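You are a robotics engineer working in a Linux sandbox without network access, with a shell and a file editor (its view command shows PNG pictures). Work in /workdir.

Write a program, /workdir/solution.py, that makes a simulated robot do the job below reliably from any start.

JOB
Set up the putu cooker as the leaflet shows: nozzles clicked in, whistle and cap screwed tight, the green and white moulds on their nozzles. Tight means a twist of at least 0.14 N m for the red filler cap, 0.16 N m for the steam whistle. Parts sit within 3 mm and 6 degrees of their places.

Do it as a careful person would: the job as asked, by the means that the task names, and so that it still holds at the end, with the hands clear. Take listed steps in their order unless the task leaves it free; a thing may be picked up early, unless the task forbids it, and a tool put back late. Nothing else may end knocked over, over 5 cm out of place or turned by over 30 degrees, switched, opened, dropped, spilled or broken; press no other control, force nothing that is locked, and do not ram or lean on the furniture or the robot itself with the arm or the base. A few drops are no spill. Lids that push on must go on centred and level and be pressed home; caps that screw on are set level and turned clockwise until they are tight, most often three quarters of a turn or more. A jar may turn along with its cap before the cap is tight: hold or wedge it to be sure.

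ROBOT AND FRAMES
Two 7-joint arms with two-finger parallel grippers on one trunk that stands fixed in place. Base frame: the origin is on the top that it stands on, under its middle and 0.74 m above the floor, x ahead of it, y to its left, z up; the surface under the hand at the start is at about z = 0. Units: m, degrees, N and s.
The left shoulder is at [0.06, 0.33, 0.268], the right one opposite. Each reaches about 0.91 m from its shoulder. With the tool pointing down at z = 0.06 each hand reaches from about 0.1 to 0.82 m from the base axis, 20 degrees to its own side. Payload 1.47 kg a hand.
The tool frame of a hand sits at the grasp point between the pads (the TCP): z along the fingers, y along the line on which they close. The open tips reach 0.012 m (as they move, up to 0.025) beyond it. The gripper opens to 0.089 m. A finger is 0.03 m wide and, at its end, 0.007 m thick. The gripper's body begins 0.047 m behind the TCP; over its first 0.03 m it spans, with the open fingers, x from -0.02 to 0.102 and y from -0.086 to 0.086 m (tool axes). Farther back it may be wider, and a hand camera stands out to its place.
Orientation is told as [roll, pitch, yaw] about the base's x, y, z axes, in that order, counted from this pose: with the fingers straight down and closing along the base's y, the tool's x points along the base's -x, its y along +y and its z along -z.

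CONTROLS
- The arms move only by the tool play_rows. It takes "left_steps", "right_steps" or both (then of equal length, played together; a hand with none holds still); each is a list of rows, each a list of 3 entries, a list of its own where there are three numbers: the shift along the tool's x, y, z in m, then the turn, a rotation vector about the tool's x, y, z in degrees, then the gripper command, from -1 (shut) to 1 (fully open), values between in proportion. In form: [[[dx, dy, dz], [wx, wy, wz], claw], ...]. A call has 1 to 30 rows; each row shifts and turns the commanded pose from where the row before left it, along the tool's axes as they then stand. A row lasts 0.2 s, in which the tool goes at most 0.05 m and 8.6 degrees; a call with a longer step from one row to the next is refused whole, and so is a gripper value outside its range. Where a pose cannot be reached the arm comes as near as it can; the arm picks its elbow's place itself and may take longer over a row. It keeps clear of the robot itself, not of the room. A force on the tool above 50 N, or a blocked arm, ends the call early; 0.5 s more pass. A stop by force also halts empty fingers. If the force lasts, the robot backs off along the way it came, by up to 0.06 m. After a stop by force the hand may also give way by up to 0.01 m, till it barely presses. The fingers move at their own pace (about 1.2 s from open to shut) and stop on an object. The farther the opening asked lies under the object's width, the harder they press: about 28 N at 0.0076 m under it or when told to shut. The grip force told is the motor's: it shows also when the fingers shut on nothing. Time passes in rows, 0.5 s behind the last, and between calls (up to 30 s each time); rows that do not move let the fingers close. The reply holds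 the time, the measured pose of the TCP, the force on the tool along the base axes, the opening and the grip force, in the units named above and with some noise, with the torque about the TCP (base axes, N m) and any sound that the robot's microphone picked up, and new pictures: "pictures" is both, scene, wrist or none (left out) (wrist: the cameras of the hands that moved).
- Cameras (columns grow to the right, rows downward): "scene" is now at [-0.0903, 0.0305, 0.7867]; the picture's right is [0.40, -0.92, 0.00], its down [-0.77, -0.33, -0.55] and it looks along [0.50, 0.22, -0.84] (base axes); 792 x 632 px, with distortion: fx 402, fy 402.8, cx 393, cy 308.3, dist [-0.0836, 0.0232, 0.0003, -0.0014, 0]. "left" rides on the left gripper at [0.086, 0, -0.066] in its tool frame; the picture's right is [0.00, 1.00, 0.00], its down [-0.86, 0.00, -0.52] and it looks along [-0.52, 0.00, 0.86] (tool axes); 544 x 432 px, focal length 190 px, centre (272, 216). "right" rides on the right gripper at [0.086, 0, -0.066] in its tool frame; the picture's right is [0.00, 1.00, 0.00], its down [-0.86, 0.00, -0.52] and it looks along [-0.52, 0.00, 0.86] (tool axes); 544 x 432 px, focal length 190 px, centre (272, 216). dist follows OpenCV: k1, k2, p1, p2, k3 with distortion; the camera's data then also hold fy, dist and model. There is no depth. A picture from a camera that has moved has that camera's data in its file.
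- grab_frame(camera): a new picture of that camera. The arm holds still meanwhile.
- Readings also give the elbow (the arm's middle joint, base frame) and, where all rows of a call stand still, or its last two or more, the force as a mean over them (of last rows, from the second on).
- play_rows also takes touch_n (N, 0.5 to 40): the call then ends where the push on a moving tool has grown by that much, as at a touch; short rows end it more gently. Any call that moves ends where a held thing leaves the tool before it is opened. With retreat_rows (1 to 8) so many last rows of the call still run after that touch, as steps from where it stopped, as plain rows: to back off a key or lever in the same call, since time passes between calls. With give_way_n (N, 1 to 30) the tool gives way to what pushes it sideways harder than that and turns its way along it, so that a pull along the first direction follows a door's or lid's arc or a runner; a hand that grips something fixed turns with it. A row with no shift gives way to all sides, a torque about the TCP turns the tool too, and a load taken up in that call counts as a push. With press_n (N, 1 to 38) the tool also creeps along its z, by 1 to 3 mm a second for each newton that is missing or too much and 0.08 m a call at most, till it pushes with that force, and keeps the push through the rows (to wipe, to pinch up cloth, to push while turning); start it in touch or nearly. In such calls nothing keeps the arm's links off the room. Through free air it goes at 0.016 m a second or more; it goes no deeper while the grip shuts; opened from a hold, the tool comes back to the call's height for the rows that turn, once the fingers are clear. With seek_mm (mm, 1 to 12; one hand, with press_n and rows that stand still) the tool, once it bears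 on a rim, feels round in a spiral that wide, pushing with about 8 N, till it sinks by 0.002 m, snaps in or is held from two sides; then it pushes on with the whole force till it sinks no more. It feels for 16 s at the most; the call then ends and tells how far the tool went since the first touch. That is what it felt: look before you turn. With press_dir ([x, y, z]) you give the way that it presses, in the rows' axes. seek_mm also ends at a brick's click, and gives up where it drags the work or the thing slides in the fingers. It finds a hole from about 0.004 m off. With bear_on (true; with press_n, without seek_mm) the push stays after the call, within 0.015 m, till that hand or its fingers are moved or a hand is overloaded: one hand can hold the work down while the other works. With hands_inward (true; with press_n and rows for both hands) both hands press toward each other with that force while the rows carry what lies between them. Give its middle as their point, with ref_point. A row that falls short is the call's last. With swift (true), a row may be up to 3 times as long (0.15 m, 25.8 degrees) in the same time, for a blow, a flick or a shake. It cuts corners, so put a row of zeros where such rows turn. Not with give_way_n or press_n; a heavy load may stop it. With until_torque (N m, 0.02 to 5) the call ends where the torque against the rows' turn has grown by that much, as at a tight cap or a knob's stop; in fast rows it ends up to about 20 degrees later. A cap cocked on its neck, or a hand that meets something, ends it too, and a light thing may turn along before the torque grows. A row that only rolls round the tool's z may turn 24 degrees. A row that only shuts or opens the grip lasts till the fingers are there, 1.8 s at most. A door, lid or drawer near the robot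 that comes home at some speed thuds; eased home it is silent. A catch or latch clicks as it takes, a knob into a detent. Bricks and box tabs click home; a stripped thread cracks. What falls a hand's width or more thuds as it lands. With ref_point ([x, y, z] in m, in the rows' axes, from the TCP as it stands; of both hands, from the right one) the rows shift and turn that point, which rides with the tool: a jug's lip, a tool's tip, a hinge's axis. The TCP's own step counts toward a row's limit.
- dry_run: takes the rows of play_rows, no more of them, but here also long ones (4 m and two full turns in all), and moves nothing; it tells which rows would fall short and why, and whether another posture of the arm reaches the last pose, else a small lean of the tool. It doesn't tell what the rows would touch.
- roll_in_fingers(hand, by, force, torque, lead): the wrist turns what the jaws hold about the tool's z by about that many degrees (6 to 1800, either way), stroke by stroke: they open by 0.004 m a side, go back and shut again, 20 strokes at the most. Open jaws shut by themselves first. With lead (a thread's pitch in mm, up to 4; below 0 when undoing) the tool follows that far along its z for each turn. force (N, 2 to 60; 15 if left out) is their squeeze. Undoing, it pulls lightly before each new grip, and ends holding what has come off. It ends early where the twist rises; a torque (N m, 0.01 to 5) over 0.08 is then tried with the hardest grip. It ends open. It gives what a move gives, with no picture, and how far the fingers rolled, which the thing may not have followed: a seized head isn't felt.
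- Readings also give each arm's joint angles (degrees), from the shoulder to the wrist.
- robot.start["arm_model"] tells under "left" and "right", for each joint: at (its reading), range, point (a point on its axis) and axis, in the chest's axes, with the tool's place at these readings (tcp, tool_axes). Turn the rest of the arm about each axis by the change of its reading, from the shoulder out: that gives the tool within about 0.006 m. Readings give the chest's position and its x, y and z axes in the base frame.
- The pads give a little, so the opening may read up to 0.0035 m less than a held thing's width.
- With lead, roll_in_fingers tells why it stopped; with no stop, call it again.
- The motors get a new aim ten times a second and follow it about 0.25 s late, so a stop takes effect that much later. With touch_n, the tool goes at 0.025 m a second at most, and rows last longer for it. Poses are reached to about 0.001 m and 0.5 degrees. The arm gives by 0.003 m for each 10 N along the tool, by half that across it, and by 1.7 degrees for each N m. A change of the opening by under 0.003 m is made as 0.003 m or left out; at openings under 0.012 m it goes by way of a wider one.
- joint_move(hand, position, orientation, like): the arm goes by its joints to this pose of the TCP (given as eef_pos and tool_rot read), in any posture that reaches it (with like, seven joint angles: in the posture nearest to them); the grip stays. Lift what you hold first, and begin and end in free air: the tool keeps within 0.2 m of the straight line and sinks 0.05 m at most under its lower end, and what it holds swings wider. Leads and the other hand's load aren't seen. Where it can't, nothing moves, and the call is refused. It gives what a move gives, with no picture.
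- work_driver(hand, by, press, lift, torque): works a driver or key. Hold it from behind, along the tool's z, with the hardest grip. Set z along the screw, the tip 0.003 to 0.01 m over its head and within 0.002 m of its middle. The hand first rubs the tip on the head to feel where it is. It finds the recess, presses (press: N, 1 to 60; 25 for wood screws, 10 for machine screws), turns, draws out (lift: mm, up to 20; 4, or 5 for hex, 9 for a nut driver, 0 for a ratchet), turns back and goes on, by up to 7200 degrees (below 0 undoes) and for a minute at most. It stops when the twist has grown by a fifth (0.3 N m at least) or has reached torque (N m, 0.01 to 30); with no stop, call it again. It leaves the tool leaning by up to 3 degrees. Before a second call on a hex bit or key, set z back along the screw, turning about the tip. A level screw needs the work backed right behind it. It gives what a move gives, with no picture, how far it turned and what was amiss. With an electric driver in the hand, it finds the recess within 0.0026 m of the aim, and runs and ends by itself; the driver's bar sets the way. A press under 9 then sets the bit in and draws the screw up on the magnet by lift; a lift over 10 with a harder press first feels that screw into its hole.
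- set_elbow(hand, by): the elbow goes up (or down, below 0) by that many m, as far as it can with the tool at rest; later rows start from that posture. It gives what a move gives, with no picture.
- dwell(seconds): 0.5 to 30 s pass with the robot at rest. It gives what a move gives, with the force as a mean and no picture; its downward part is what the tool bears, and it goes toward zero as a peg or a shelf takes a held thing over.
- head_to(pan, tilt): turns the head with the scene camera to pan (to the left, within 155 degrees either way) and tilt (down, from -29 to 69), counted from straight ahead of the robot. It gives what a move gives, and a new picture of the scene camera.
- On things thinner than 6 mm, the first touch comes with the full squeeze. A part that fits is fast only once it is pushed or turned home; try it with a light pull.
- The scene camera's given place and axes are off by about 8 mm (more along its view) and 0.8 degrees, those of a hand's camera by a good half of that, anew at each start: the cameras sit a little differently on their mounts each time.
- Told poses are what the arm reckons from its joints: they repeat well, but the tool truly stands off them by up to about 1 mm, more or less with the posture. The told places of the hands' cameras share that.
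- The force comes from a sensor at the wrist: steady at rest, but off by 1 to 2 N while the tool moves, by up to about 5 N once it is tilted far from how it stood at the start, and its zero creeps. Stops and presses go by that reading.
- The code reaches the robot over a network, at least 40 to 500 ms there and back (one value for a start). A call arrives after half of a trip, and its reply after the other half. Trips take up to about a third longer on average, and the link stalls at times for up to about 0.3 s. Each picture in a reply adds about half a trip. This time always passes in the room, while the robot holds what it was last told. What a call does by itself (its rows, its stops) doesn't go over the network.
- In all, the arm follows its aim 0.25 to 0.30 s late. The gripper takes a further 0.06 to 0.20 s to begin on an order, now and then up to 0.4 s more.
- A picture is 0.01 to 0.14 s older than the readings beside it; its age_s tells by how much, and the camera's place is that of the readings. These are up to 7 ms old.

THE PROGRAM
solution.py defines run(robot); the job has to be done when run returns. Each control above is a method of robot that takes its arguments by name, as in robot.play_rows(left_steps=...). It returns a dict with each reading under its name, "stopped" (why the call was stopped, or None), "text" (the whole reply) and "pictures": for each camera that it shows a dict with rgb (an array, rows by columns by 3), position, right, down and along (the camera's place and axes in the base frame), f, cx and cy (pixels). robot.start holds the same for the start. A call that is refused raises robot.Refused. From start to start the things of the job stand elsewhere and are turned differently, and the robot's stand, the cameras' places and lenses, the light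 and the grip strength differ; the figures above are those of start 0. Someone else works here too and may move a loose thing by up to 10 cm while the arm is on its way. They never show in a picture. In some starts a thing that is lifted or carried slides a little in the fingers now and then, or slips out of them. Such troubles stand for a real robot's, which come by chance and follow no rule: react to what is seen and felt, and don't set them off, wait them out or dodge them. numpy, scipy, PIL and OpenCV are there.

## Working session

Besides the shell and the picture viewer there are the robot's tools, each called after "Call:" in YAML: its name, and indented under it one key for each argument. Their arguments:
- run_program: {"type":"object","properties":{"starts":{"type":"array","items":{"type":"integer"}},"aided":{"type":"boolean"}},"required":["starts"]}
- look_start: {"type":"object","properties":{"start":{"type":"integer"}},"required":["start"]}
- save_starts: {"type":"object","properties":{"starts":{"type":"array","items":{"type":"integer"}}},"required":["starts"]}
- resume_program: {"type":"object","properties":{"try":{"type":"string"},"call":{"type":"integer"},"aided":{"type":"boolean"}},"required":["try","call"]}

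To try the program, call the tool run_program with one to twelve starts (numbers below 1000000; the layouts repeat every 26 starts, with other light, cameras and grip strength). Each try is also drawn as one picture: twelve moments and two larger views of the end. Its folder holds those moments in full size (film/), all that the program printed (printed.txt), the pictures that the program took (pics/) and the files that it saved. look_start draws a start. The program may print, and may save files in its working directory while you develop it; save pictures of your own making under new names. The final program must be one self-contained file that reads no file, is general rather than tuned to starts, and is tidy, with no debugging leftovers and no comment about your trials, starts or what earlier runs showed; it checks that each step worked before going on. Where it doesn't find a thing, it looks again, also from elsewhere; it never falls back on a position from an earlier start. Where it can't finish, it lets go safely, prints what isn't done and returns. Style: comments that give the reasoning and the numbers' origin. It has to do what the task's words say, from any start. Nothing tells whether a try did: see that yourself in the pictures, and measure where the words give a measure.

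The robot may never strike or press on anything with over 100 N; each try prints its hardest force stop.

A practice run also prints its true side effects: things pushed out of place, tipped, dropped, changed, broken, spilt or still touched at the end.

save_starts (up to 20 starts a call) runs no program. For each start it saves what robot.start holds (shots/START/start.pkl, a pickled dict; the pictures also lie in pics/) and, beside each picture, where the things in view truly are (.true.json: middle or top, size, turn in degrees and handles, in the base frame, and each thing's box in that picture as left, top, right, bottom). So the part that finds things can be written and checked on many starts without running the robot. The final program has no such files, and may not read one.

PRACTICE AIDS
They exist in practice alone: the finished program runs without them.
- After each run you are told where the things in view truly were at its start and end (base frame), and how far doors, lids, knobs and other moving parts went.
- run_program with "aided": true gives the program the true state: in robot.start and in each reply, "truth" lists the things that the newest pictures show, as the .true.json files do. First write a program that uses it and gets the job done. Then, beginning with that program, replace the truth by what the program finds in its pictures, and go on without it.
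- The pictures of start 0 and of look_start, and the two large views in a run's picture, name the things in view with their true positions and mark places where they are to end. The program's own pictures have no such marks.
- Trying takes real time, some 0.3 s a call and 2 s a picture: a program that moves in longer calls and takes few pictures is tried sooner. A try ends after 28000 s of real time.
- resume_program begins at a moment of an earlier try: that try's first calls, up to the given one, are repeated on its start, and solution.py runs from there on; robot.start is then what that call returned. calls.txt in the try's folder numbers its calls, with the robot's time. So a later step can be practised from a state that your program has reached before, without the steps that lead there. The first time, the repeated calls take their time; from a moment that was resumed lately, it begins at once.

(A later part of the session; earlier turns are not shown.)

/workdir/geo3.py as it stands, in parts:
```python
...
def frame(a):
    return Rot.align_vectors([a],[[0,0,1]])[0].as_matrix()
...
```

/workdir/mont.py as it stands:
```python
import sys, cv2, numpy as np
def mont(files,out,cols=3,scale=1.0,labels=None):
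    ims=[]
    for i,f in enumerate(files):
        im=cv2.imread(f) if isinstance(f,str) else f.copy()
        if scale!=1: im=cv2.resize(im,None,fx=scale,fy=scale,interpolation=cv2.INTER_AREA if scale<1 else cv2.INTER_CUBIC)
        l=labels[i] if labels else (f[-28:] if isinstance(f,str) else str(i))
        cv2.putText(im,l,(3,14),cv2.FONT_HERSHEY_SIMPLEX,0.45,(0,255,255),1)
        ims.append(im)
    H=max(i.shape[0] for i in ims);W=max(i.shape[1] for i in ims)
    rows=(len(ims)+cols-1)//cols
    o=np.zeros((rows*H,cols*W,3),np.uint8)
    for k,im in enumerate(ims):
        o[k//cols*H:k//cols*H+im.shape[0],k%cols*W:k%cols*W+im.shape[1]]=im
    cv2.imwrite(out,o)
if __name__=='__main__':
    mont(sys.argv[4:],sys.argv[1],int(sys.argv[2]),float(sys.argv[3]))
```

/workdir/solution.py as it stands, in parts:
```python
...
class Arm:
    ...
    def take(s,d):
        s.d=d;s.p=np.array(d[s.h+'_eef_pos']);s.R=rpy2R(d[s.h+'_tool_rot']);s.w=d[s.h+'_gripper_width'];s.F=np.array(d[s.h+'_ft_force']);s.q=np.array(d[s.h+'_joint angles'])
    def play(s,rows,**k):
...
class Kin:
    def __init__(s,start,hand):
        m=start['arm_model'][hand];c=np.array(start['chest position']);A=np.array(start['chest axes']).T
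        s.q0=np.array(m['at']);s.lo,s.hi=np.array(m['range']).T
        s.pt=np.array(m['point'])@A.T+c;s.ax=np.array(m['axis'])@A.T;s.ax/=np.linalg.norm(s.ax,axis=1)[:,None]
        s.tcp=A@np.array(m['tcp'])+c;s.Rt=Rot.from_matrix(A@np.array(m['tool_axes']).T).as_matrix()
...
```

Call:
run_program:
  starts: [0]

```text
start 0: the program ran to its end; ended at 36 s after 47 calls; force stops 0; side effects: none; picture: runs/007_start0/film.png
truly, at the start (base frame, m): putu boiler middle [0.381, 0.149, 0.052], turned 88.0 degrees; bamboo mould of green dough middle [0.38, -0.069, 0.042], turned -86.0 degrees; bamboo mould of white dough middle [0.46, -0.064, 0.042], turned -86.0 degrees; bamboo mould of white dough middle [0.465, -0.143, 0.042], turned -86.0 degrees; bamboo mould of green dough middle [0.386, -0.149, 0.042], turned -86.0 degrees; steam nozzle middle [0.405, 0.365, 0.029], turned 83.0 degrees; steam nozzle middle [0.473, 0.493, 0.029], turned 93.0 degrees; steam nozzle middle [0.212, 0.463, 0.029], turned 90.0 degrees; steam nozzle middle [0.32, 0.544, 0.029], turned 48.0 degrees; red filler cap middle [0.305, 0.46, 0.019], turned -83.0 degrees; steam whistle middle [0.195, 0.531, 0.021], turned 69.0 degrees; packed snack box middle [0.651, 0.4, 0.229], turned -90.0 degrees; nozzle board middle [0.329, 0.47, 0.012], turned -95.0 degrees; packed snack box middle [0.655, 0.596, 0.174], turned -87.0 degrees; packed snack box middle [0.661, 0.398, 0.174], turned -92.0 degrees; mould tray middle [0.423, -0.106, 0.007], turned -86.0 degrees
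truly, at the end (base frame, m): putu boiler middle [0.381, 0.149, 0.052], turned 88.0 degrees; bamboo mould of green dough middle [0.38, -0.069, 0.042], turned -86.0 degrees; bamboo mould of white dough middle [0.46, -0.064, 0.042], turned -86.0 degrees; bamboo mould of white dough middle [0.465, -0.143, 0.042], turned -86.0 degrees; bamboo mould of green dough middle [0.386, -0.149, 0.042], turned -86.0 degrees; steam nozzle middle [0.405, 0.365, 0.029], turned 83.0 degrees; steam nozzle middle [0.473, 0.493, 0.029], turned 93.0 degrees; steam nozzle middle [0.212, 0.463, 0.029], turned 90.0 degrees; steam nozzle middle [0.32, 0.544, 0.029], turned 48.0 degrees; red filler cap middle [0.305, 0.46, 0.019], turned -83.0 degrees; steam whistle middle [0.195, 0.531, 0.021], turned 69.0 degrees; nozzle board middle [0.329, 0.47, 0.012], turned -95.0 degrees; packed snack box middle [0.651, 0.4, 0.229], turned -90.0 degrees; packed snack box middle [0.661, 0.398, 0.174], turned -92.0 degrees; packed snack box middle [0.655, 0.596, 0.174], turned -87.0 degrees; packed snack box middle [0.66, 0.454, 0.028], turned -92.0 degrees
18 180 0 left hand would fall short: row 2 (row 2: the arm would meet the robot's body; short by 0.168 m and 0.0 degrees; no clear posture reaches the last pose from here; it does with the tool turned by [-11.0, 11.0, 0.0] degrees about the base axes)
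0.18 180 20 every row is in reach
0.18 135 0 left hand would fall short: row 2 (row 2: the arm would meet the robot's body; short by 0.167 m and 0.0 degrees; no clear posture reaches the last pose from here)
0.18 135 20 left hand would fall short: row 2 (row 2: the arm would meet the robot's body; short by 0.05 m and 0.0 degrees; no clear posture reaches the last pose from here; it does with the tool turned by [-20.0, 21.0, 7.0] degrees about the base axes)
0.18 90 0 left hand would fall short: row 1, 2 (row 1: the arm would meet the robot's body; short by 0.061 m and 43.0 degrees; no clear posture reaches the last pose from here)
0.18 90 20 left hand would fall short: row 1, 2 (row 1: the arm would meet the robot's body; short by 0.044 m and 32.0 degrees; no clear posture reaches the last pose from here)
0.21 180 0 left hand would fall short: row 2 (row 2: joint 2, 4 at its end (1 is at the shoulder); short by 0.043 m and 0.0 degrees; another posture of the arm reaches the last pose)
0.21 180 20 every row is in reach
0.21 135 0 left hand would fall short: row 2 (row 2: joint 2, 4 at its end (1 is at the shoulder); short by 0.043 m and 0.0 degrees; another posture of the arm reaches the last pose)
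0.21 135 20 every row is in reach
0.21 90 0 left hand would fall short: row 1, 2 (row 1: the arm would meet the robot's body; short by 0.036 m and 29.0 degrees; no clear posture reaches the last pose from here; it does with the tool turned by [-11.0, 11.0, 0.0] degrees about the base axes)
0.21 90 20 left hand would fall short: row 1, 2 (row 1: the arm would meet the robot's body; short by 0.035 m and 28.0 degrees; another posture of the arm reaches the last pose)
0.24 180 0 every row is in reach
0.24 180 20 every row is in reach
0.24 135 0 every row is in reach
0.24 135 20 every row is in reach
0.24 90 0 left hand would fall short: row 1, 2 (row 1: the arm would meet the robot's body; short by 0.023 m and 20.0 degrees; another posture of the arm reaches the last pose)
0.24 90 20 left hand would fall short: row 1, 2 (row 1: the arm would meet the robot's body; short by 0.018 m and 16.0 degrees; another posture of the arm reaches the last pose)
dict_keys(['stopped', 'text', 'left hand would fall short', 'pictures'])
```

```bash
cd /workdir; cat runs/007_start0/printed.txt | head -45 | cut -c1-300
```

```text
jm [0.4001 0.2991 0.2   ] [-0.1, 0.2, -90.1]
   dwell [0.4004 0.2997 0.2002] [-0.1, 0.1, -89.8]
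   dwell [0.4004 0.2997 0.2001] [-0.1, 0.1, -89.8]
[0, 0.04, 0] [0.4407 0.3    0.2004] [-0.2, 0.0, -89.8]
   dwell [0.4404 0.3001 0.2001] [-0.1, 0.0, -89.8]
   dwell [0.4404 0.3001 0.2001] [-0.1, 0.0, -89.8]
[0, 0, 0.03] [0.4401 0.3    0.1696] [-0.1, 0.0, -89.8]
   dwell [0.4401 0.2999 0.1699] [-0.1, 0.0, -89.8]
   dwell [0.4401 0.2998 0.1699] [-0.1, 0.0, -89.8]
[0.04, 0, 0] [0.4402 0.3401 0.1699] [-0.1, -0.1, -89.8]
   dwell [0.4403 0.3396 0.1699] [-0.1, 0.0, -89.8]
   dwell [0.4403 0.3396 0.1699] [-0.1, 0.0, -89.8]
[0.0005, 0, 0] [0.4399 0.3406 0.1699] [-0.1, 0.0, -89.8]
   dwell [0.4399 0.3405 0.1699] [-0.1, 0.0, -89.8]
   dwell [0.4399 0.3405 0.1699] [-0.1, 0.0, -89.8]
[0.0005, 0, 0] [0.4399 0.3405 0.1699] [-0.1, 0.0, -89.8]
   dwell [0.4399 0.3405 0.1699] [-0.1, 0.0, -89.8]
   dwell [0.4399 0.3405 0.1699] [-0.1, 0.0, -89.8]
[0, 0.0005, 0] [0.4408 0.3409 0.1696] [-0.1, 0.0, -89.8]
   dwell [0.4409 0.341  0.1698] [-0.1, 0.0, -89.8]
   dwell [0.4409 0.341  0.1698] [-0.1, 0.0, -89.8]
[0, -0.001, 0] [0.44   0.3408 0.1697] [-0.1, 0.0, -89.8]
   dwell [0.44   0.3408 0.1696] [-0.1, 0.0, -89.8]
   dwell [0.44   0.3408 0.1696] [-0.1, 0.0, -89.8]
[0, 0, 0.0005] [0.44   0.3408 0.1696] [-0.1, 0.0, -89.8]
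   dwell [0.44   0.3408 0.1696] [-0.1, 0.0, -89.8]
   dwell [0.44   0.3408 0.1696] [-0.1, 0.0, -89.8]
0.18 180 0 left hand would fall short: row 2 (row 2: the arm would meet the robot's body; short by 0.168 m and 0.0 degrees; no clear posture reaches the last pose from here; it does with the tool turned by [-11.0, 11.0, 0.0] degrees about the base axes)
0.18 180 20 every row is in reach
0.18 135 0 left hand would fall short: row 2 (row 2: the arm would meet the robot's body; short by 0.167 m and 0.0 degrees; no clear posture reaches the last pose from here)
0.18 135 20 left hand would fall short: row 2 (row 2: the arm would meet the robot's body; short by 0.05 m and 0.0 degrees; no clear posture reaches the last pose from here; it does with the tool turned by [-20.0, 21.0, 7.0] degrees about the base axes)
0.18 90 0 left hand would fall short: row 1, 2 (row 1: the arm would meet the robot's body; short by 0.061 m and 43.0 degrees; no clear posture reaches the last pose from here)
0.18 90 20 left hand would fall short: row 1, 2 (row 1: the arm would meet the robot's body; short by 0.044 m and 32.0 degrees; no clear posture reaches the last pose from here)
0.21 180 0 left hand would fall short: row 2 (row 2: joint 2, 4 at its end (1 is at the shoulder); short by 0.043 m and 0.0 degrees; another posture of the arm reaches the last pose)
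0.21 180 20 every row is in reach
0.21 135 0 left hand would fall short: row 2 (row 2: joint 2, 4 at its end (1 is at the shoulder); short by 0.043 m and 0.0 degrees; another posture of the arm reaches the last pose)
0.21 135 20 every row is in reach
0.21 90 0 left hand would fall short: row 1, 2 (row 1: the arm would meet the robot's body; short by 0.036 m and 29.0 degrees; no clear posture reaches the last pose from here; it does with the tool turned by [-11.0, 11.0, 0.0] degrees about the base axes)
0.21 90 20 left hand would fall short: row 1, 2 (row 1: the arm would meet the robot's body; short by 0.035 m and 28.0 degrees; another posture of the arm reaches the last pose)
0.24 180 0 every row is in reach
0.24 180 20 every row is in reach
0.24 135 0 every row is in reach
0.24 135 20 every row is in reach
0.24 90 0 left hand would fall short: row 1, 2 (row 1: the arm would meet the robot's body; short by 0.023 m and 20.0 degrees; another posture of the arm reaches the last pose)
0.24 90 20 left hand would fall short: row 1, 2 (row 1: the arm would meet the robot's body; short by 0.018 m and 16.0 degrees; another posture of the arm reaches the last pose)
```

```bash
cd /workdir; mkdir -p src
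cat > src/a_head.py <<'E'
"""Set up the putu cooker as its leaflet shows.

The leaflet's order is: filler cap, steam whistle, four nozzles, four moulds.
Every part is a turned body, so one method serves for all of them: match its
outline in several pictures of a hand camera, search for a grasp that the arm
can reach without touching anything, and carry it to its station on the boiler.
A part that lies so that it cannot be fitted from above is first put down in a
better pose and taken anew.

Lengths are in m, angles in degrees and forces in N. The sizes of the parts were
measured in pictures of the calibrated hand cameras and by touch.
"""
import math
from dataclasses import dataclass, replace
from itertools import product

import cv2
import numpy as np
from scipy.ndimage import map_coordinates
from scipy.optimize import least_squares
from scipy.spatial.transform import Rotation

# ---------------------------------------------------------------- the things

# Outlines as (radius, height over the foot), from the foot up.
PROFILES = {
    "cap": np.array([(.0183, 0), (.0183, .016), (.0173, .017)]),
    "whistle": np.array([(.0126, 0), (.0126, .0138), (.0075, .0138), (.0075, .0585), (.0060, .060)]),
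    "nozzle": np.array([(.0037, 0), (.0037, .0115), (.0198, .0120), (.0198, .0140), (.0114, .0145),
                        (.0114, .028), (.0055, .037)]),
    "mould": np.array([(.018, 0), (.018, .074)]),
    "stud": np.array([(.0038, 0), (.0038, .011), (.0030, .012)]),
}
DOUGH_RADIUS = .0135

# The boiler's frame has x towards the end with the stud and the neck, and y
# towards the stud's row, as in the leaflet's view from above.
NECK, STUD = (.072, -.042), (.072, .045)
SOCKETS = [(-.072, .040), (0., .040), (-.072, -.040), (0., -.040)]
SOCKET_DOUGH = ["white", "green", "green", "white"]
BOILER_HALF = (.131, .085)      # with the handles
LID_HALF = (.108, .085)
LID_Z, SOCKET_Z, NECK_Z, STUD_FOOT_Z = .087, .0998, .099, .091
BORE_RADIUS, SOCKET_RADIUS, NECK_RADIUS = .0055, .0095, .0113
# Height of each part's foot once it is home.
SEAT_Z = {"cap": .089, "whistle": .091, "nozzle": .088, "mould": .1025}

BOARD_Z, PEG_Z, PEG_RADIUS = .010, .024, .0105
TRAY_Z, TRAY_RIM_Z = .005, .014

UP = np.array([0., 0., 1.])
TOOL_DOWN = np.diag([-1., 1., -1.])     # the tool's axes at orientation [0, 0, 0]


class Setback(Exception):
    """A step did not work out; the hand is safe, and the step may be tried again."""


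# ---------------------------------------------------------------- geometry

def unit(v):
    return v / (np.linalg.norm(v, axis=-1, keepdims=True) + 1e-12)


def turn(axis, degrees):
    return Rotation.from_rotvec(np.multiply(axis, math.radians(degrees))).as_matrix()


def angle_between(a, b):
    return math.degrees(math.acos(np.clip(np.dot(a, b), -1, 1)))


def direction(tilt, azimuth):
    """The unit vector that leans by tilt from the vertical towards azimuth."""
    t, a = math.radians(tilt), math.radians(azimuth)
    return np.array([math.sin(t) * math.cos(a), math.sin(t) * math.sin(a), math.cos(t)])


def frame_about(axis):
    """Axes (as columns) whose z is the given one."""
    x = unit(np.cross([0., 1., 0.] if abs(axis[1]) < .9 else [1., 0., 0.], axis))
    return np.column_stack([x, np.cross(axis, x), axis])


def circle(radius, height, count):
    t = np.linspace(0, 2 * np.pi, count, endpoint=False)
    return np.column_stack([radius * np.cos(t), radius * np.sin(t), np.full(count, height)])


def lattice(*axes):
    return np.stack(np.meshgrid(*axes, indexing="ij"), -1).reshape(-1, len(axes))


@dataclass(frozen=True, eq=False)
class Pose:
    """A frame: its origin, and its axes as columns."""
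    p: np.ndarray
    R: np.ndarray

    def __matmul__(self, other):
        return Pose(self.apply(other.p), self.R @ other.R)

    def apply(self, points):
        return np.asarray(points) @ self.R.T + self.p

    def inverse(self):
        return Pose(-self.p @ self.R, self.R.T)

    def shifted(self, by):
        return Pose(self.p + by, self.R)

    def rpy(self):
        return Rotation.from_matrix(self.R @ TOOL_DOWN).as_euler("xyz", degrees=True)


def flat_pose(x, y, yaw):
    return Pose(np.array([x, y, 0.]), turn(UP, yaw))


@dataclass(frozen=True, eq=False)
class Part:
    """A turned part: the middle of its foot, and its axis from foot to top."""
    kind: str
    foot: np.ndarray
    axis: np.ndarray
    dough: str = ""

    @property
    def profile(self):
        return PROFILES[self.kind]

    @property
    def height(self):
        return self.profile[-1, 1]

    @property
    def centre(self):
        return self.foot + self.axis * self.height / 2

    @property
    def tilt(self):
        return angle_between(self.axis, UP)

    @property
    def pose(self):
        return Pose(self.foot, frame_about(self.axis))

    @property
    def name(self):
        return f"{self.dough} {self.kind}".strip()

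    def centred(self, centre, axis):
        return replace(self, foot=centre - axis * self.height / 2, axis=axis)

    def moved(self, pose):
        return replace(self, foot=pose.apply(self.foot), axis=pose.R @ self.axis)

    def rings(self, count=24):
        """Points round each corner of the profile: (corner, point, xyz)."""
        return self.pose.apply([circle(r, h, count) for r, h in self.profile])


# ---------------------------------------------------------------- the gripper's shape

def tip_depth(width):
    """How far the fingertips reach beyond the TCP at this opening.

    The fingers ride on links 0.055 long; this gives the stated 0.012 when open
    and 0.025 at the most.
    """
    return math.sqrt(.055 ** 2 - (width / 2 - .009) ** 2) - .030


def finger_blocks(width):
    """Both fingers as convex blocks of eight corners each, in the tool frame."""
    tip, pad = tip_depth(width), width / 2
    # Cuts across a finger from its tip back: (z, inner y, outer y, half width).
    cuts = [(tip, pad, pad + .007, .015), (tip - .020, pad, pad + .010, .015),
            (tip - .038, pad, pad + .020, .016), (tip - .062, pad + .010, pad + .042, .018)]
    return [np.array([(sx * half, side * y, z) for z, inner, outer, half in pair
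                      for y in (inner, outer) for sx in (-1, 1)])
            for side in (-1, 1) for pair in zip(cuts, cuts[1:])]
E
cat > src/b_vision.py <<'E'


# ---------------------------------------------------------------- pictures

def sample(image, uv):
    return map_coordinates(image, [uv[..., 1], uv[..., 0]], order=1, mode="nearest")


def ramp(value, low, high):
    return np.clip((value - low) / (high - low), 0, 1).astype(np.float32)


def fill_hull(mask, uv):
    """Paint the convex hull of these pixel places, to a sixteenth of a pixel."""
    corners = np.round(np.clip(uv, -2000, 3000) * 16).astype(np.int32)
    cv2.fillConvexPoly(mask, cv2.convexHull(corners), 1, shift=4)


def grown(mask, pixels):
    return cv2.dilate(mask, cv2.getStructuringElement(cv2.MORPH_ELLIPSE, (2 * pixels + 1,) * 2))


def white_balanced(rgb):
    """Take out the colour cast: the top and the boiler, which fill most of a picture, are grey."""
    log = np.log(rgb[::4, ::4] + 6).reshape(-1, 3)
    chroma = (log[:, [0, 2]] - log[:, [1]])[log.mean(1) > math.log(55)]
    cast = np.array([.03, -.04])
    for radius in (.2, .12, .08, .06):
        near = chroma[np.linalg.norm(chroma - cast, axis=1) < radius]
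        if len(near) > 50:
            cast = np.median(near, axis=0)
    return rgb * np.exp([-cast[0], 0, -cast[1]]).astype(np.float32)


class View:
    """A picture as a pinhole view, with maps (0 to 1) of the colours that matter."""

    def __init__(self, picture, mount=np.zeros(6), tool=None, width=None):
        self.focal = np.array([picture["f"], picture.get("fy", picture["f"])])
        self.middle = np.array([picture["cx"], picture["cy"]])
        rgb = picture["rgb"]
        if picture.get("dist") is not None:
            lens = np.array([[self.focal[0], 0, self.middle[0]], [0, self.focal[1], self.middle[1]], [0, 0, 1]])
            rgb = cv2.undistort(rgb, lens, np.asarray(picture["dist"], float))
        axes = np.column_stack([picture["right"], picture["down"], picture["along"]])
        self.told = Pose(np.asarray(picture["position"], float), Rotation.from_matrix(axes).as_matrix())
        self.mount(mount)
        self.tool = tool
        self.shape = rgb.shape[:2]
        self.rgb = white_balanced(cv2.GaussianBlur(rgb.astype(np.float32), (0, 0), .7))
        self.grey = self.rgb.mean(2)
        r, g, b = cv2.split(self.rgb)
        # Brass and bamboo lack blue far more than wood does. Brightness counts only up to a
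        # middle grey, so that the pale highlights on brass still pass.
        yellow = (g - b - .5 * np.abs(r - g)) / (np.minimum(g, 120) + 10)
        self.brass = ramp(yellow, .17, .37) * ramp((r - g) / (g + 10), -.08, 0)
        self.red = ramp((r - g - np.abs(g - b)) / (r + 10), .18, .42)
        self.green = ramp((g - r) / (g + 10), .05, .2) * ramp((g - b) / (g + 10), .15, .3)
        self.wood = ramp((r - b) / (r + 10), .17, .27) * (1 - self.brass) * (1 - self.red)
        self.hidden = self._gripper_mask(width) if tool else np.zeros(self.shape, np.uint8)

    def mount(self, error):
        """Correct the told pose by a shift and a small turn (rad), both in the camera's axes."""
        self.camera = self.told @ Pose(error[:3], Rotation.from_rotvec(error[3:]).as_matrix())

    def _gripper_mask(self, width):
        mask = np.zeros(self.shape, np.uint8)
        palm = lattice([-.02, .022], [-.086, .086], [-.075, -.045])
        for block in finger_blocks(width) + [palm]:
            fill_hull(mask, self.project(self.tool.apply(block)))
        return grown(mask, 4)

    def colour(self, kind):
        return self.red if kind == "cap" else self.brass

    def project(self, points):
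        local = (points - self.camera.p) @ self.camera.R
        return local[..., :2] / np.maximum(local[..., 2:], .005) * self.focal + self.middle

    def on_level(self, uv, z):
        """Where the ray through a pixel meets the level z, or None if it runs too flat."""
        ray = unit(self.camera.R @ np.append((uv - self.middle) / self.focal, 1))
        return self.camera.p + ray * (z - self.camera.p[2]) / ray[2] if ray[2] < -.25 else None

    def scale(self, point):
        """Pixels to a metre at this point."""
        return self.focal[0] / max((point - self.camera.p) @ self.camera.R[:, 2], .005)

    def inside(self, uv, margin=3):
        return ((uv >= margin) & (uv <= np.array(self.shape[::-1]) - 1 - margin)).all(-1)

    def shows(self, points, hidden=None):
        uv = self.project(points)
        return self.inside(uv) & (sample(self.hidden if hidden is None else hidden, uv) == 0)

    def silhouette(self, part, corner=np.zeros(2), shape=None, zoom=1):
        """The part's mask, in the whole picture or in a window from corner on."""
        mask = np.zeros(shape or self.shape, np.uint8)
        rings = (self.project(part.rings(32)) - corner) * zoom
        for lower, upper in zip(rings, rings[1:]):
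            fill_hull(mask, np.vstack([lower, upper]))
        return mask

    def window(self, part, margin):
        """Corner and shape of the box of pixels round a part."""
        uv = np.clip(self.project(part.rings(12)).reshape(-1, 2), -150, np.array(self.shape[::-1]) + 150)
        corner = np.floor(uv.min(0) - margin).astype(int)
        return corner, tuple((np.ceil(uv.max(0) + margin).astype(int) - corner)[::-1])

    def cover(self, parts, blocks=()):
        """What is hidden, with these parts and convex blocks (by their corners) as well."""
        mask = np.zeros(self.shape, np.uint8)
        for part in parts:
            mask |= self.silhouette(part)
        for block in blocks:
            if ((block - self.camera.p) @ self.camera.R[:, 2]).min() > .01:
                fill_hull(mask, self.project(block))
        return grown(mask, 2) | self.hidden

    def rectified(self, image, xs, ys, z):
        """The image as seen on a grid of the level z (rows along x), and where it is known."""
        points = lattice(xs, ys, [z]).reshape(len(xs), len(ys), 3)
        return sample(image, self.project(points)), self.shows(points)


def cut(image, corner, shape, outside):
    """A window of an image that may reach over its border."""
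    shift = np.array([[1., 0, -corner[0]], [0, 1., -corner[1]]])
    return cv2.warpAffine(image, shift, shape[::-1], flags=cv2.INTER_NEAREST, borderValue=outside)


# ---------------------------------------------------------------- outlines

@dataclass
class Edges:
    """Points of a model, and the lines in a view on which they were seen."""
    view: View
    points: np.ndarray
    seen: np.ndarray
    normal: np.ndarray

    def misfit(self, motion=None):
        points = self.points if motion is None else motion.apply(self.points)
        return ((self.view.project(points) - self.seen) * self.normal).sum(1)


def across(view, points, tangents):
    """Pixel places of points on a curve, and the curve's unit normals in the picture."""
    uv = view.project(points)
    along = unit(view.project(points + 1e-4 * tangents) - uv)
    return uv, along[:, ::-1] * [1, -1]


def outline(part, view):
    """Points on the part's outline, their pixel places and their outward normals."""
    eye = part.pose.inverse().apply(view.camera.p)
    step = max(.0012, 2 / view.scale(part.centre))
    points, tangents = [], []
    for radius, height in part.profile:
        ring = circle(radius, height, max(10, int(6.3 * radius / step)))
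        points.append(ring)
        tangents.append(np.cross(UP, ring) / radius)
    for (r0, h0), (r1, h1) in zip(part.profile, part.profile[1:]):
        if h1 - h0 < .003:
            continue
        # A cone's two limbs lie where its tangent plane passes through the eye.
        cosine = (r0 - (r0 - r1) / (h1 - h0) * (eye[2] - h0)) / (math.hypot(*eye[:2]) + 1e-9)
        for side in (-1, 1) if abs(cosine) < 1 else ():
            a = math.atan2(eye[1], eye[0]) + side * math.acos(cosine)
            ends = np.array([[r * math.cos(a), r * math.sin(a), h] for r, h in ((r0, h0), (r1, h1))])
            limb = np.linspace(*ends, int((h1 - h0) / step) + 3)[1:-1]
            points.append(limb)
            tangents.append(np.tile(unit(ends[1] - ends[0]), (len(limb), 1)))
    points = part.pose.apply(np.vstack(points))
    uv, normal = across(view, points, np.vstack(tangents) @ part.pose.R.T)
    corner, shape = view.window(part, 5)
    mask = view.silhouette(part, corner, (3 * shape[0], 3 * shape[1]), zoom=3)
    covered = [sample(mask, (uv + k * normal - corner) * 3).astype(int) for k in (-.8, .8, -3, 3)]
    flip = covered[1] > covered[0]
    keep = (covered[0] != covered[1]) & (np.where(flip, covered[2], covered[3]) == 0)
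    return points[keep], uv[keep], np.where(flip[:, None], -normal, normal)[keep]


def search_lines(uv, normal, reach):
    """Places along each normal, a quarter pixel apart."""
    return uv[:, None] + np.arange(-reach, reach + .01, .25)[None, :, None] * normal[:, None]


def peaks(lines, strength, floor):
    """The strongest place on each line, between the samples, and whether it is a clear one."""
    rows, best = np.arange(len(lines)), strength.argmax(1)
    k = np.clip(best, 1, strength.shape[1] - 2)
    before, at, after = strength[rows, k - 1], strength[rows, k], strength[rows, k + 1]
    shift = np.clip(.5 * (before - after) / np.minimum(before - 2 * at + after, -1e-9), -1, 1)
    return lines[rows, k] + shift[:, None] * (lines[:, 1] - lines[:, 0]), (best == k) & (at > floor)


def colour_edges(view, colour, points, uv, normal, reach, hidden):
    """Where the colour ends along each normal; the steepest change in RGB pins the place."""
    keep = view.inside(uv) & (sample(hidden, uv) == 0)
    points, uv, normal = points[keep], uv[keep], normal[keep]
    lines, n = search_lines(uv, normal, reach), normal[:, None]
    drop = sum(sample(colour, lines - k * n) - sample(colour, lines + k * n) for k in (1.5, 2.5)) / 2
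    steep = np.sqrt(sum((sample(view.rgb[..., c], lines + .6 * n) - sample(view.rgb[..., c], lines - .6 * n)) ** 2
                        for c in range(3)))
    seen, clear = peaks(lines, ramp(drop, .25, .8) * steep, 2)
    clear &= sample(hidden, seen + 2 * normal) == 0
    return Edges(view, points[clear], seen[clear], normal[clear])


def level_circle(view, centre, radius, axes=np.eye(3)):
    """Points of a circle, their pixel places and their outward normals."""
    ring = circle(radius, 0, 32)
    points = centre + ring @ axes.T
    uv, normal = across(view, points, np.cross(UP, ring) / radius @ axes.T)
    return points, uv, normal * np.sign(((uv - view.project(centre)) * normal).sum(1))[:, None]


def rim_edges(view, centre, radius, dark_inside, reach, hidden):
    """Where a level circle on the steel boiler shows as a step in brightness."""
    points, uv, normal = level_circle(view, centre, radius)
    keep = view.inside(uv) & (sample(hidden, uv) == 0)
    points, uv, normal = points[keep], uv[keep], normal[keep]
    lines, n = search_lines(uv, normal, reach), normal[:, None]
    rise = sample(view.grey, lines + .6 * n) - sample(view.grey, lines - .6 * n)
    seen, clear = peaks(lines, rise if dark_inside else np.abs(rise), 5)
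    return Edges(view, points[clear], seen[clear], normal[clear])


def part_edges(part, view, reach, hidden):
    """The part's outline as seen and, on a mould whose top faces the camera, the dough's rim."""
    found = [colour_edges(view, view.colour(part.kind), *outline(part, view), reach, hidden)]
    top = part.foot + part.height * part.axis
    if part.kind == "mould" and unit(view.camera.p - top) @ part.axis > .4:
        points, uv, normal = level_circle(view, top, DOUGH_RADIUS, part.pose.R)
        found.append(colour_edges(view, view.brass, points, uv, -normal, reach, hidden))
    return found


def robust_fit(residuals, size, scale):
    return least_squares(residuals, np.zeros(size), loss="cauchy", f_scale=scale, x_scale=1e-3, max_nfev=12).x


def fit_part(part, views, hidden, reaches=(5, 3, 2, 2), axes=np.eye(3), slack=(.02,) * 3 + (30,) * 3):
    """Move a part till its outline lies on the edges in all views.

    slack tells how far it is expected to shift along and turn about the axes;
    0 holds it. A move of that size weighs as much as a misfit of five pixels.
    """
    first, slack = part, np.array(slack, float) * np.repeat([1, math.pi / 180], 3)
    free = np.flatnonzero(slack)
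    total = np.zeros(len(free))

    def motion(x):
        full = np.zeros(6)
        full[free] = x
        R = Rotation.from_rotvec(axes @ full[3:]).as_matrix()
        return Pose(first.centre + axes @ full[:3] - R @ first.centre, R)

    for reach in reaches:
        edges = [e for view, mask in zip(views, hidden) for e in part_edges(part, view, reach, mask)]
        if sum(len(e.points) for e in edges) < 12:
            break
        back = motion(total).inverse()

        def residuals(x):
            step = motion(total + x) @ back
            prior = np.repeat((total + x) / slack[free], 25)
            return np.concatenate([e.misfit(step) for e in edges] + [prior])

        total = total + robust_fit(residuals, len(free), reach / 3)
        part = first.moved(motion(total))
    return part


def agreement(part, view, hidden):
    """How well a view bears the part out (1 is perfect, about 0 is nothing there), or None.

    The colour has to fill the outline and to end at it.
    """
    corner, shape = view.window(part, 6)
    mask = view.silhouette(part, corner, shape)
    open_ = cut(hidden, corner, shape, 1) == 0
    colour = cut(view.colour(part.kind), corner, shape, 0)
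    band = max(2, round(.002 * view.scale(part.centre)))
    inner = (mask > 0) & (grown(1 - mask, band + 1) > 0)
    outer = (grown(mask, band + 1) > 0) & (grown(mask, 1) == 0)
    if (inner & open_).sum() < max(12, .4 * inner.sum()) or not (outer & open_).any():
        return None
    return float(colour[inner & open_].mean() - colour[outer & open_].mean())


def support(part, views, hidden):
    """The agreement over the views that show the part, with weight on the worst, and their number."""
    scores = [s for s in (agreement(part, v, h) for v, h in zip(views, hidden)) if s is not None]
    return ((np.mean(scores) + min(scores)) / 2 if scores else 0.), len(scores)


# The tilts in which each part rests on a flat surface or against an edge.
REST_TILTS = {"cap": (0, 28, 60, 90), "whistle": (0, 75, 97, 115), "nozzle": (0, 35, 65, 95, 123, 160),
              "mould": (0, 90)}


def match_part(kind, views, hidden, near, reach, levels):
    """The best match for a part with its middle within reach of near, at one of these heights.

    For each axis the outline is slid over every view at once; the best few are then fitted.
    Returns the part and its support.
    """
    steps = np.arange(-reach, reach + 1e-6, .002)
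    centres = lattice(near[0] + steps, near[1] + steps, levels)
    middle = centres.mean(0)
    maps = []
    for view, mask in zip(views, hidden):
        shifts = view.project(centres) - view.project(middle)
        evidence = (2 * view.colour(kind) - 1) * (mask == 0)
        maps.append((view, evidence.astype(np.float32), shifts, int(min(np.abs(shifts).max(), 120)) + 2))
    ranked = []
    for tilt in REST_TILTS[kind]:
        for azimuth in np.linspace(0, 360, max(1, round(18 * math.sin(math.radians(tilt)))), endpoint=False):
            guess = Part(kind, middle, UP).centred(middle, direction(tilt, azimuth))
            total = np.zeros(len(centres))
            for view, evidence, shifts, pad in maps:
                corner, shape = view.window(guess, 4)
                mask = view.silhouette(guess, corner, shape)
                field = cut(evidence, corner - pad, (shape[0] + 2 * pad, shape[1] + 2 * pad), 0)
                scores = cv2.matchTemplate(field, mask.astype(np.float32), cv2.TM_CCORR)
                total += sample(scores, shifts + pad) / view.scale(middle) ** 2
            ranked.append((total.max(), guess.centred(centres[total.argmax()], guess.axis)))
    ranked.sort(key=lambda entry: -entry[0])
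    tried = []
    for _, guess in ranked:
        if len(tried) < 3 and all(angle_between(guess.axis, other.axis) > 30 for other in tried):
            tried.append(guess)
    fits = [fit_part(guess, views, hidden) for guess in tried]
    return max(((part, support(part, views, hidden)[0]) for part in fits), key=lambda entry: entry[1])
E
cat > dev.py <<'E'
import pickle,json,glob,types,sys,time,cv2,numpy as np
from mont import mont
np.set_printoptions(precision=4,suppress=True,linewidth=170)
S=types.ModuleType('S');sys.modules['S']=S
exec(compile(''.join(open(f).read() for f in sorted(glob.glob('/workdir/src/*.py'))),'S','exec'),S.__dict__)
from scipy.spatial.transform import Rotation as Rot
def toolpose(d,h): return S.Pose(np.array(d[h+'_eef_pos']),Rot.from_euler('xyz',d[h+'_tool_rot'],degrees=True).as_matrix()@S.TOOL_DOWN)
def start(s): return pickle.load(open(f'/workdir/shots/{s}/start.pkl','rb'))
def truths(s):
    th={}
    for c in ['scene','left','right']:
        for t in json.load(open(f'/workdir/shots/{s}/pics/000_{c}.true.json'))['things']: th[(t['name'],tuple(t['centre']))]=t
    return list(th.values())
def bgr(v): return np.clip(v.rgb[:,:,::-1],0,255).astype(np.uint8).copy()
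def overlay(v,parts,at=None,size=200,zoom=3,hid=None):
    im=cv2.resize(bgr(v),None,fx=zoom,fy=zoom,interpolation=cv2.INTER_CUBIC)
    for p in parts:
        m=v.silhouette(p,np.full(2,-(zoom-1)/2/zoom),im.shape[:2],zoom);cv2.drawContours(im,cv2.findContours(m,0,1)[0],-1,(255,255,0),1)
    m=cv2.resize(v.hidden if hid is None else hid,None,fx=zoom,fy=zoom,interpolation=0);cv2.drawContours(im,cv2.findContours(m,1,1)[0],-1,(255,0,255),1)
    if at is None: return im
    c=(v.project(at)*zoom).astype(int);return S.cut(im,c-size//2,(size,size),0)
E
python3 - <<'E'
from dev import *
D=pickle.load(open('data/cal0.pkl','rb'))
cal=np.array([0.0014,-0.0025,-0.001,-0.0017,-0.0039,-0.0051])
V=[S.View(d['pic'],cal,S.Pose(d['p'],d['R']),d['w']) for d in D]
ims=[]
for v in (V[1],V[21],V[28]):
    ims+= [overlay(v,[],zoom=1),(np.dstack([v.wood*.5,v.brass+v.green*.5,v.red+v.brass]).clip(0,1)*255).astype(np.uint8)]
mont(ims,'v/a.png',2,1)
for kind,c,idx in [('nozzle',[.374,.552],[16,18,20]),('whistle',[.162,.557],[22,23]),('nozzle',[.162,.557],[22,23]),('whistle',[.374,.552],[16,18,20]),('cap',[.305,.46],[16,20]),('nozzle',[.212,.463],[22,24]),('whistle',[.212,.463],[22,24])]:
    t=time.time();vs=[V[i] for i in idx];p,s=S.match_part(kind,vs,[v.hidden for v in vs],np.array(c)+.004,.012,np.arange(.008,.04,.003))
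    print(kind,p.centre,round(p.tilt),round(s,2),round(time.time()-t,2))
E
```

```text
nozzle [0.3751 0.5519 0.0265] 125 0.46 0.37
whistle [0.1622 0.5577 0.0112] 99 0.52 0.3
nozzle [0.1538 0.5492 0.0169] 125 0.28 0.3
whistle [0.3703 0.5536 0.0386] 3 0.3 0.34
cap [0.3056 0.461  0.0212] 6 0.88 0.22
nozzle [0.212  0.4633 0.0194] 179 0.62 0.27
whistle [0.2233 0.4559 0.0231] 114 0.26 0.27
```

View /workdir/v/a.png

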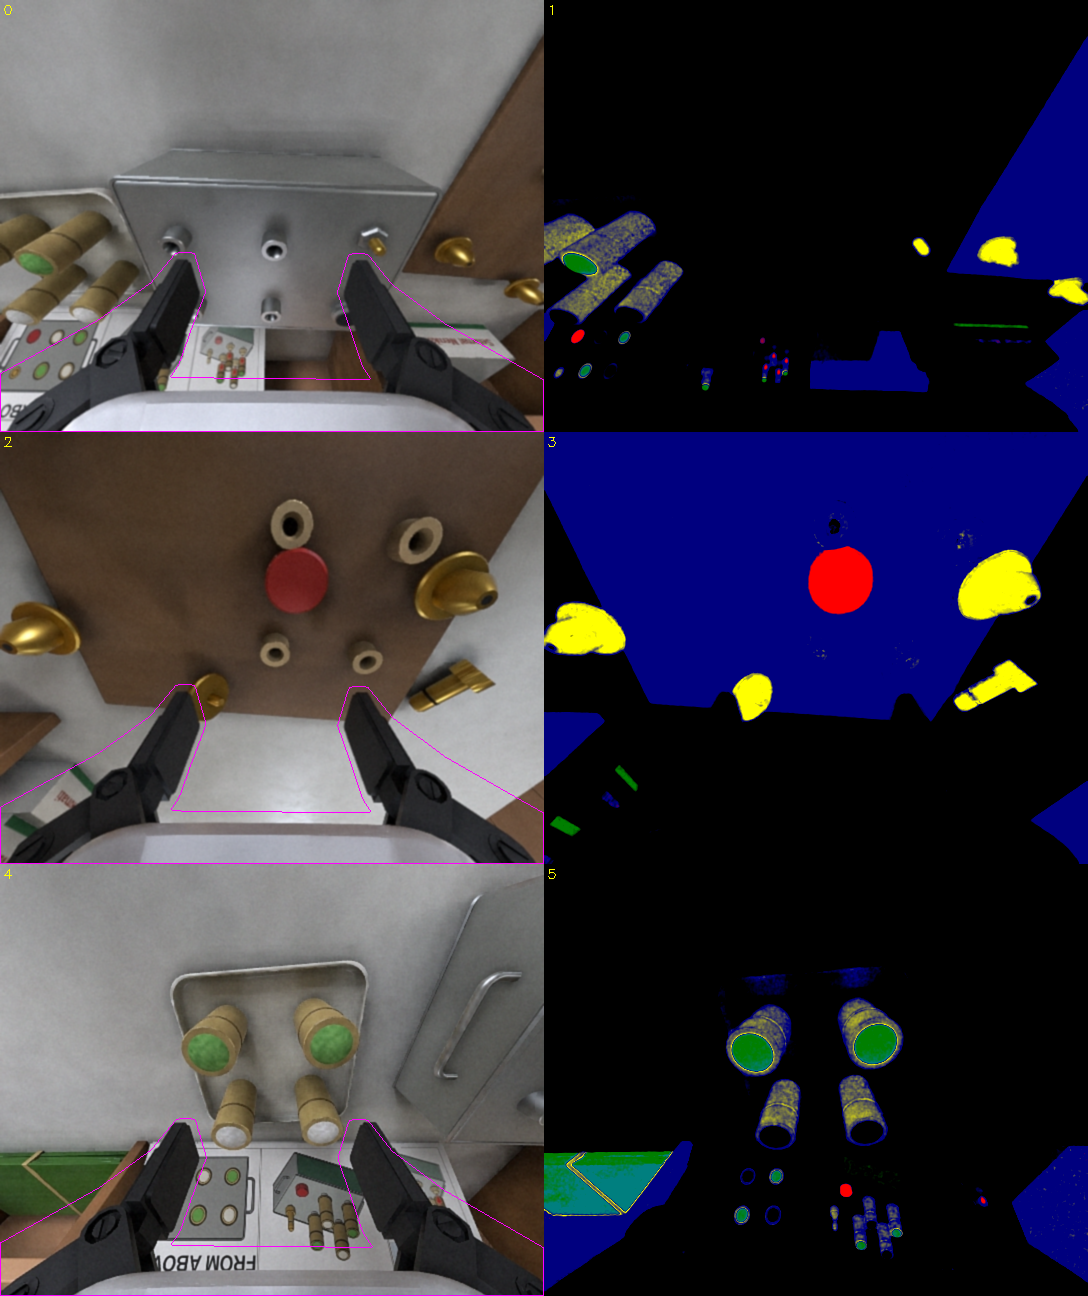

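```bash
cd /workdir; python3 - <<'E'
from dev import *
D=pickle.load(open('data/cal0.pkl','rb'))
cal=np.array([0.0014,-0.0025,-0.001,-0.0017,-0.0039,-0.0051])
V=[S.View(d['pic'],cal,S.Pose(d['p'],d['R']),d['w']) for d in D]
ims=[];ims2=[]
for kind,c,idx in [('nozzle',[.374,.552],[16,18,20]),('whistle',[.162,.557],[22,23]),('nozzle',[.212,.463],[22,24])]:
    t=time.time();vs=[V[i] for i in idx];p,s=S.match_part(kind,vs,[v.hidden for v in vs],np.array(c)+.004,.012,np.arange(.008,.04,.003))
    for v in vs:
        ims.append(overlay(v,[p],p.centre,260,4));print(S.agreement(p,v,v.hidden))
        v.rgb=np.dstack([v.brass*255]*3);ims2.append(overlay(v,[p],p.centre,260,4))
mont(ims+ims2,'v/a.png',7,1)
E
```

```text
0.5252283811569214
0.4347281754016876
0.4866628646850586
0.4985765814781189
0.5753998160362244
0.5800330638885498
0.6188886165618896
```

View /workdir/v/a.png

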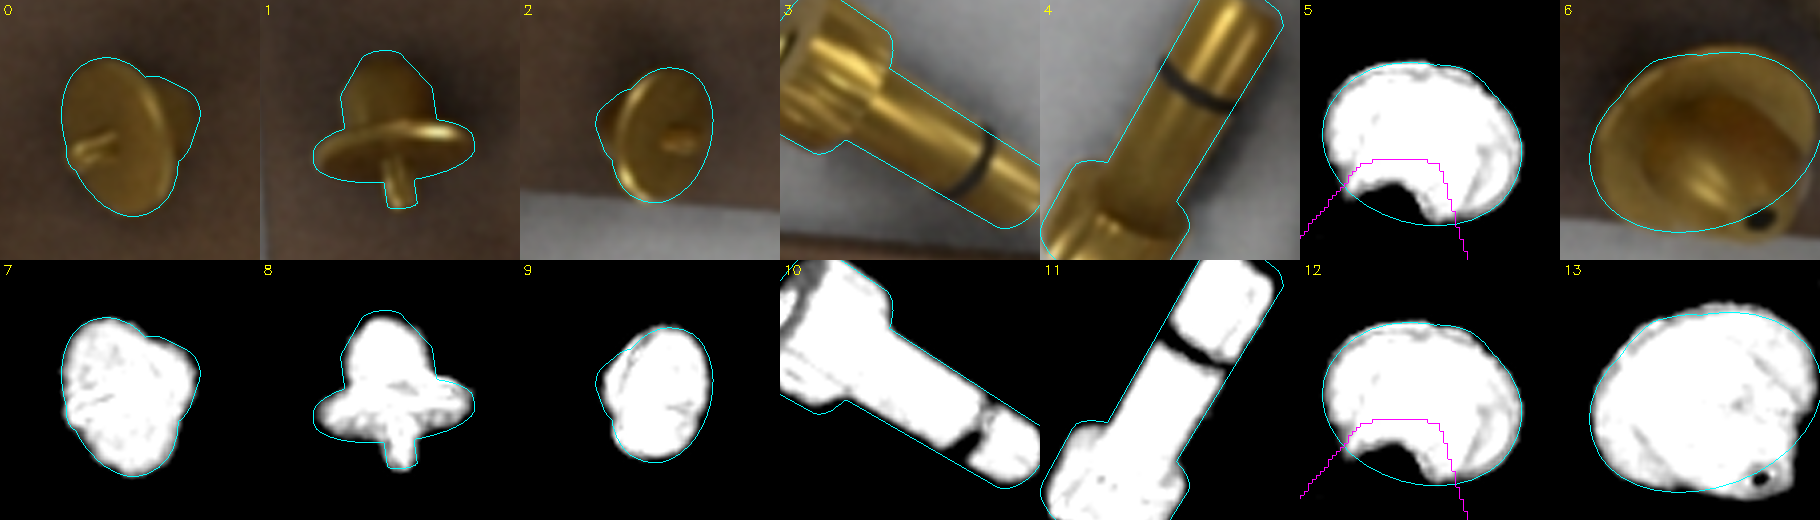

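```bash
cd /workdir; python3 - <<'E'
import re
s=open('src/b_vision.py').read()
a=s.index('def part_edges');b=s.index('def robust_fit')
s=s[:a]+'''def top_disc(part, view):
    """The rim of a nozzle's black opening or a mould's dough, if the top faces the camera.

    The normals point inwards, that is, out of the part's colour.
    """
    if part.kind not in TOP_DISC or unit(view.camera.p - part.top) @ part.axis < .45:
        return None
    points, uv, normal = level_circle(view, part.top, TOP_DISC[part.kind], part.pose.R)
    return points, uv, -normal


def part_edges(part, view, reach, hidden):
    curves = [outline(part, view), top_disc(part, view)]
    return [colour_edges(view, view.colour(part.kind), *curve, reach, hidden) for curve in curves if curve]


'''+s[b:]
a=s.index('def agreement');b=s.index('def support')
s=s[:a]+'''def agreement(part, view, hidden):
    """How well a view bears the part out (1 is perfect, about 0 is nothing there), or None.

    The colour has to end at the outline. An outline alone hardly tells top from
    foot, so the disc on the top has to be there too.
    """
    colour = view.colour(part.kind)
    _, uv, normal = outline(part, view)
    step = max(1.8, .0012 * view.scale(part.centre)) * normal
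    shown = view.inside(uv) & (sample(hidden, uv + step) == 0) & (sample(hidden, uv - step) == 0)
    if shown.sum() < max(10, .35 * len(uv)):
        return None
    score = np.mean((sample(colour, uv - step) - sample(colour, uv + step))[shown])
    if top_disc(part, view) and view.scale(part.top) > 900 and view.shows(part.top[None], hidden)[0]:
        near = view.project(part.top) + lattice([-1.5, 0, 1.5], [-1.5, 0, 1.5])
        score -= .25 * sample(colour, near).min()
    return float(score)


'''+s[b:]
s=s.replace('''        self.red = ramp(''','''        self.bamboo = ramp(yellow, .09, .17) * ramp((r - g) / (g + 10), -.05, .03)
        self.red = ramp(''')
s=s.replace('''        return self.red if kind == "cap" else self.brass''','''        return {"cap": self.red, "mould": self.bamboo}.get(kind, self.brass)''')
s=s.replace("ramp((r - b) / (r + 10), .17, .27) * (1 - self.brass) * (1 - self.red)","ramp((r - b) / (r + 10), .17, .27) * (1 - ramp(yellow, .14, .22)) * (1 - self.red)")
open('src/b_vision.py','w').write(s)
s=open('src/a_head.py').read()
s=s.replace("DOUGH_RADIUS = .0135\n",'TOP_DISC = {"nozzle": .0027, "mould": .0135}     # radius of the opening and of the dough\n')
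s=s.replace('''    @property
    def tilt(self):''','''    @property
    def top(self):
        return self.foot + self.axis * self.height

    @property
    def tilt(self):''')
open('src/a_head.py','w').write(s)
E
cat > t1.py <<'E'
from dev import *
D=pickle.load(open('data/cal0.pkl','rb'))
cal=np.array([0.0014,-0.0025,-0.001,-0.0017,-0.0039,-0.0051])
V=[S.View(d['pic'],cal if d['hand']=='left' else np.zeros(6),S.Pose(d['p'],d['R']),d['w']) for d in D]
ims=[]
for kind,c,idx in [('nozzle',[.374,.552],[16,18,20]),('whistle',[.162,.557],[22,23]),('nozzle',[.162,.557],[22,23]),('whistle',[.374,.552],[16,18,20]),('cap',[.305,.46],[16,20]),('nozzle',[.212,.463],[22,24]),('whistle',[.212,.463],[22,24]),('mould',[.38,-.069],[28,29,30]),('mould',[.46,-.064],[28,29,30])]:
    t=time.time();vs=[V[i] for i in idx];p,s=S.match_part(kind,vs,[v.hidden for v in vs],np.array(c)+.004,.012,np.arange(.008,.046,.003))
    print(kind,p.centre,round(p.tilt),round(s,2),round(time.time()-t,2))
    ims+=[overlay(v,[p],p.centre,240,3) for v in vs[:2]]
mont(ims,'v/a.png',6,1)
E
python3 t1.py
```

```text
nozzle [0.3751 0.5519 0.0265] 125 0.63 0.41
whistle [0.1624 0.5582 0.0114] 100 0.58 0.31
nozzle [0.1538 0.5492 0.0168] 125 0.3 0.31
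whistle [0.3703 0.5536 0.0386] 3 0.24 0.34
cap [0.3056 0.461  0.0212] 6 0.92 0.21
nozzle [0.2119 0.4634 0.0195] 179 0.67 0.27
whistle [0.2113 0.474  0.048 ] 113 0.22 0.25
mould [ 0.3781 -0.0677  0.0377] 1 0.7 0.27
mould [ 0.4617 -0.0619  0.037 ] 0 0.78 0.28
```

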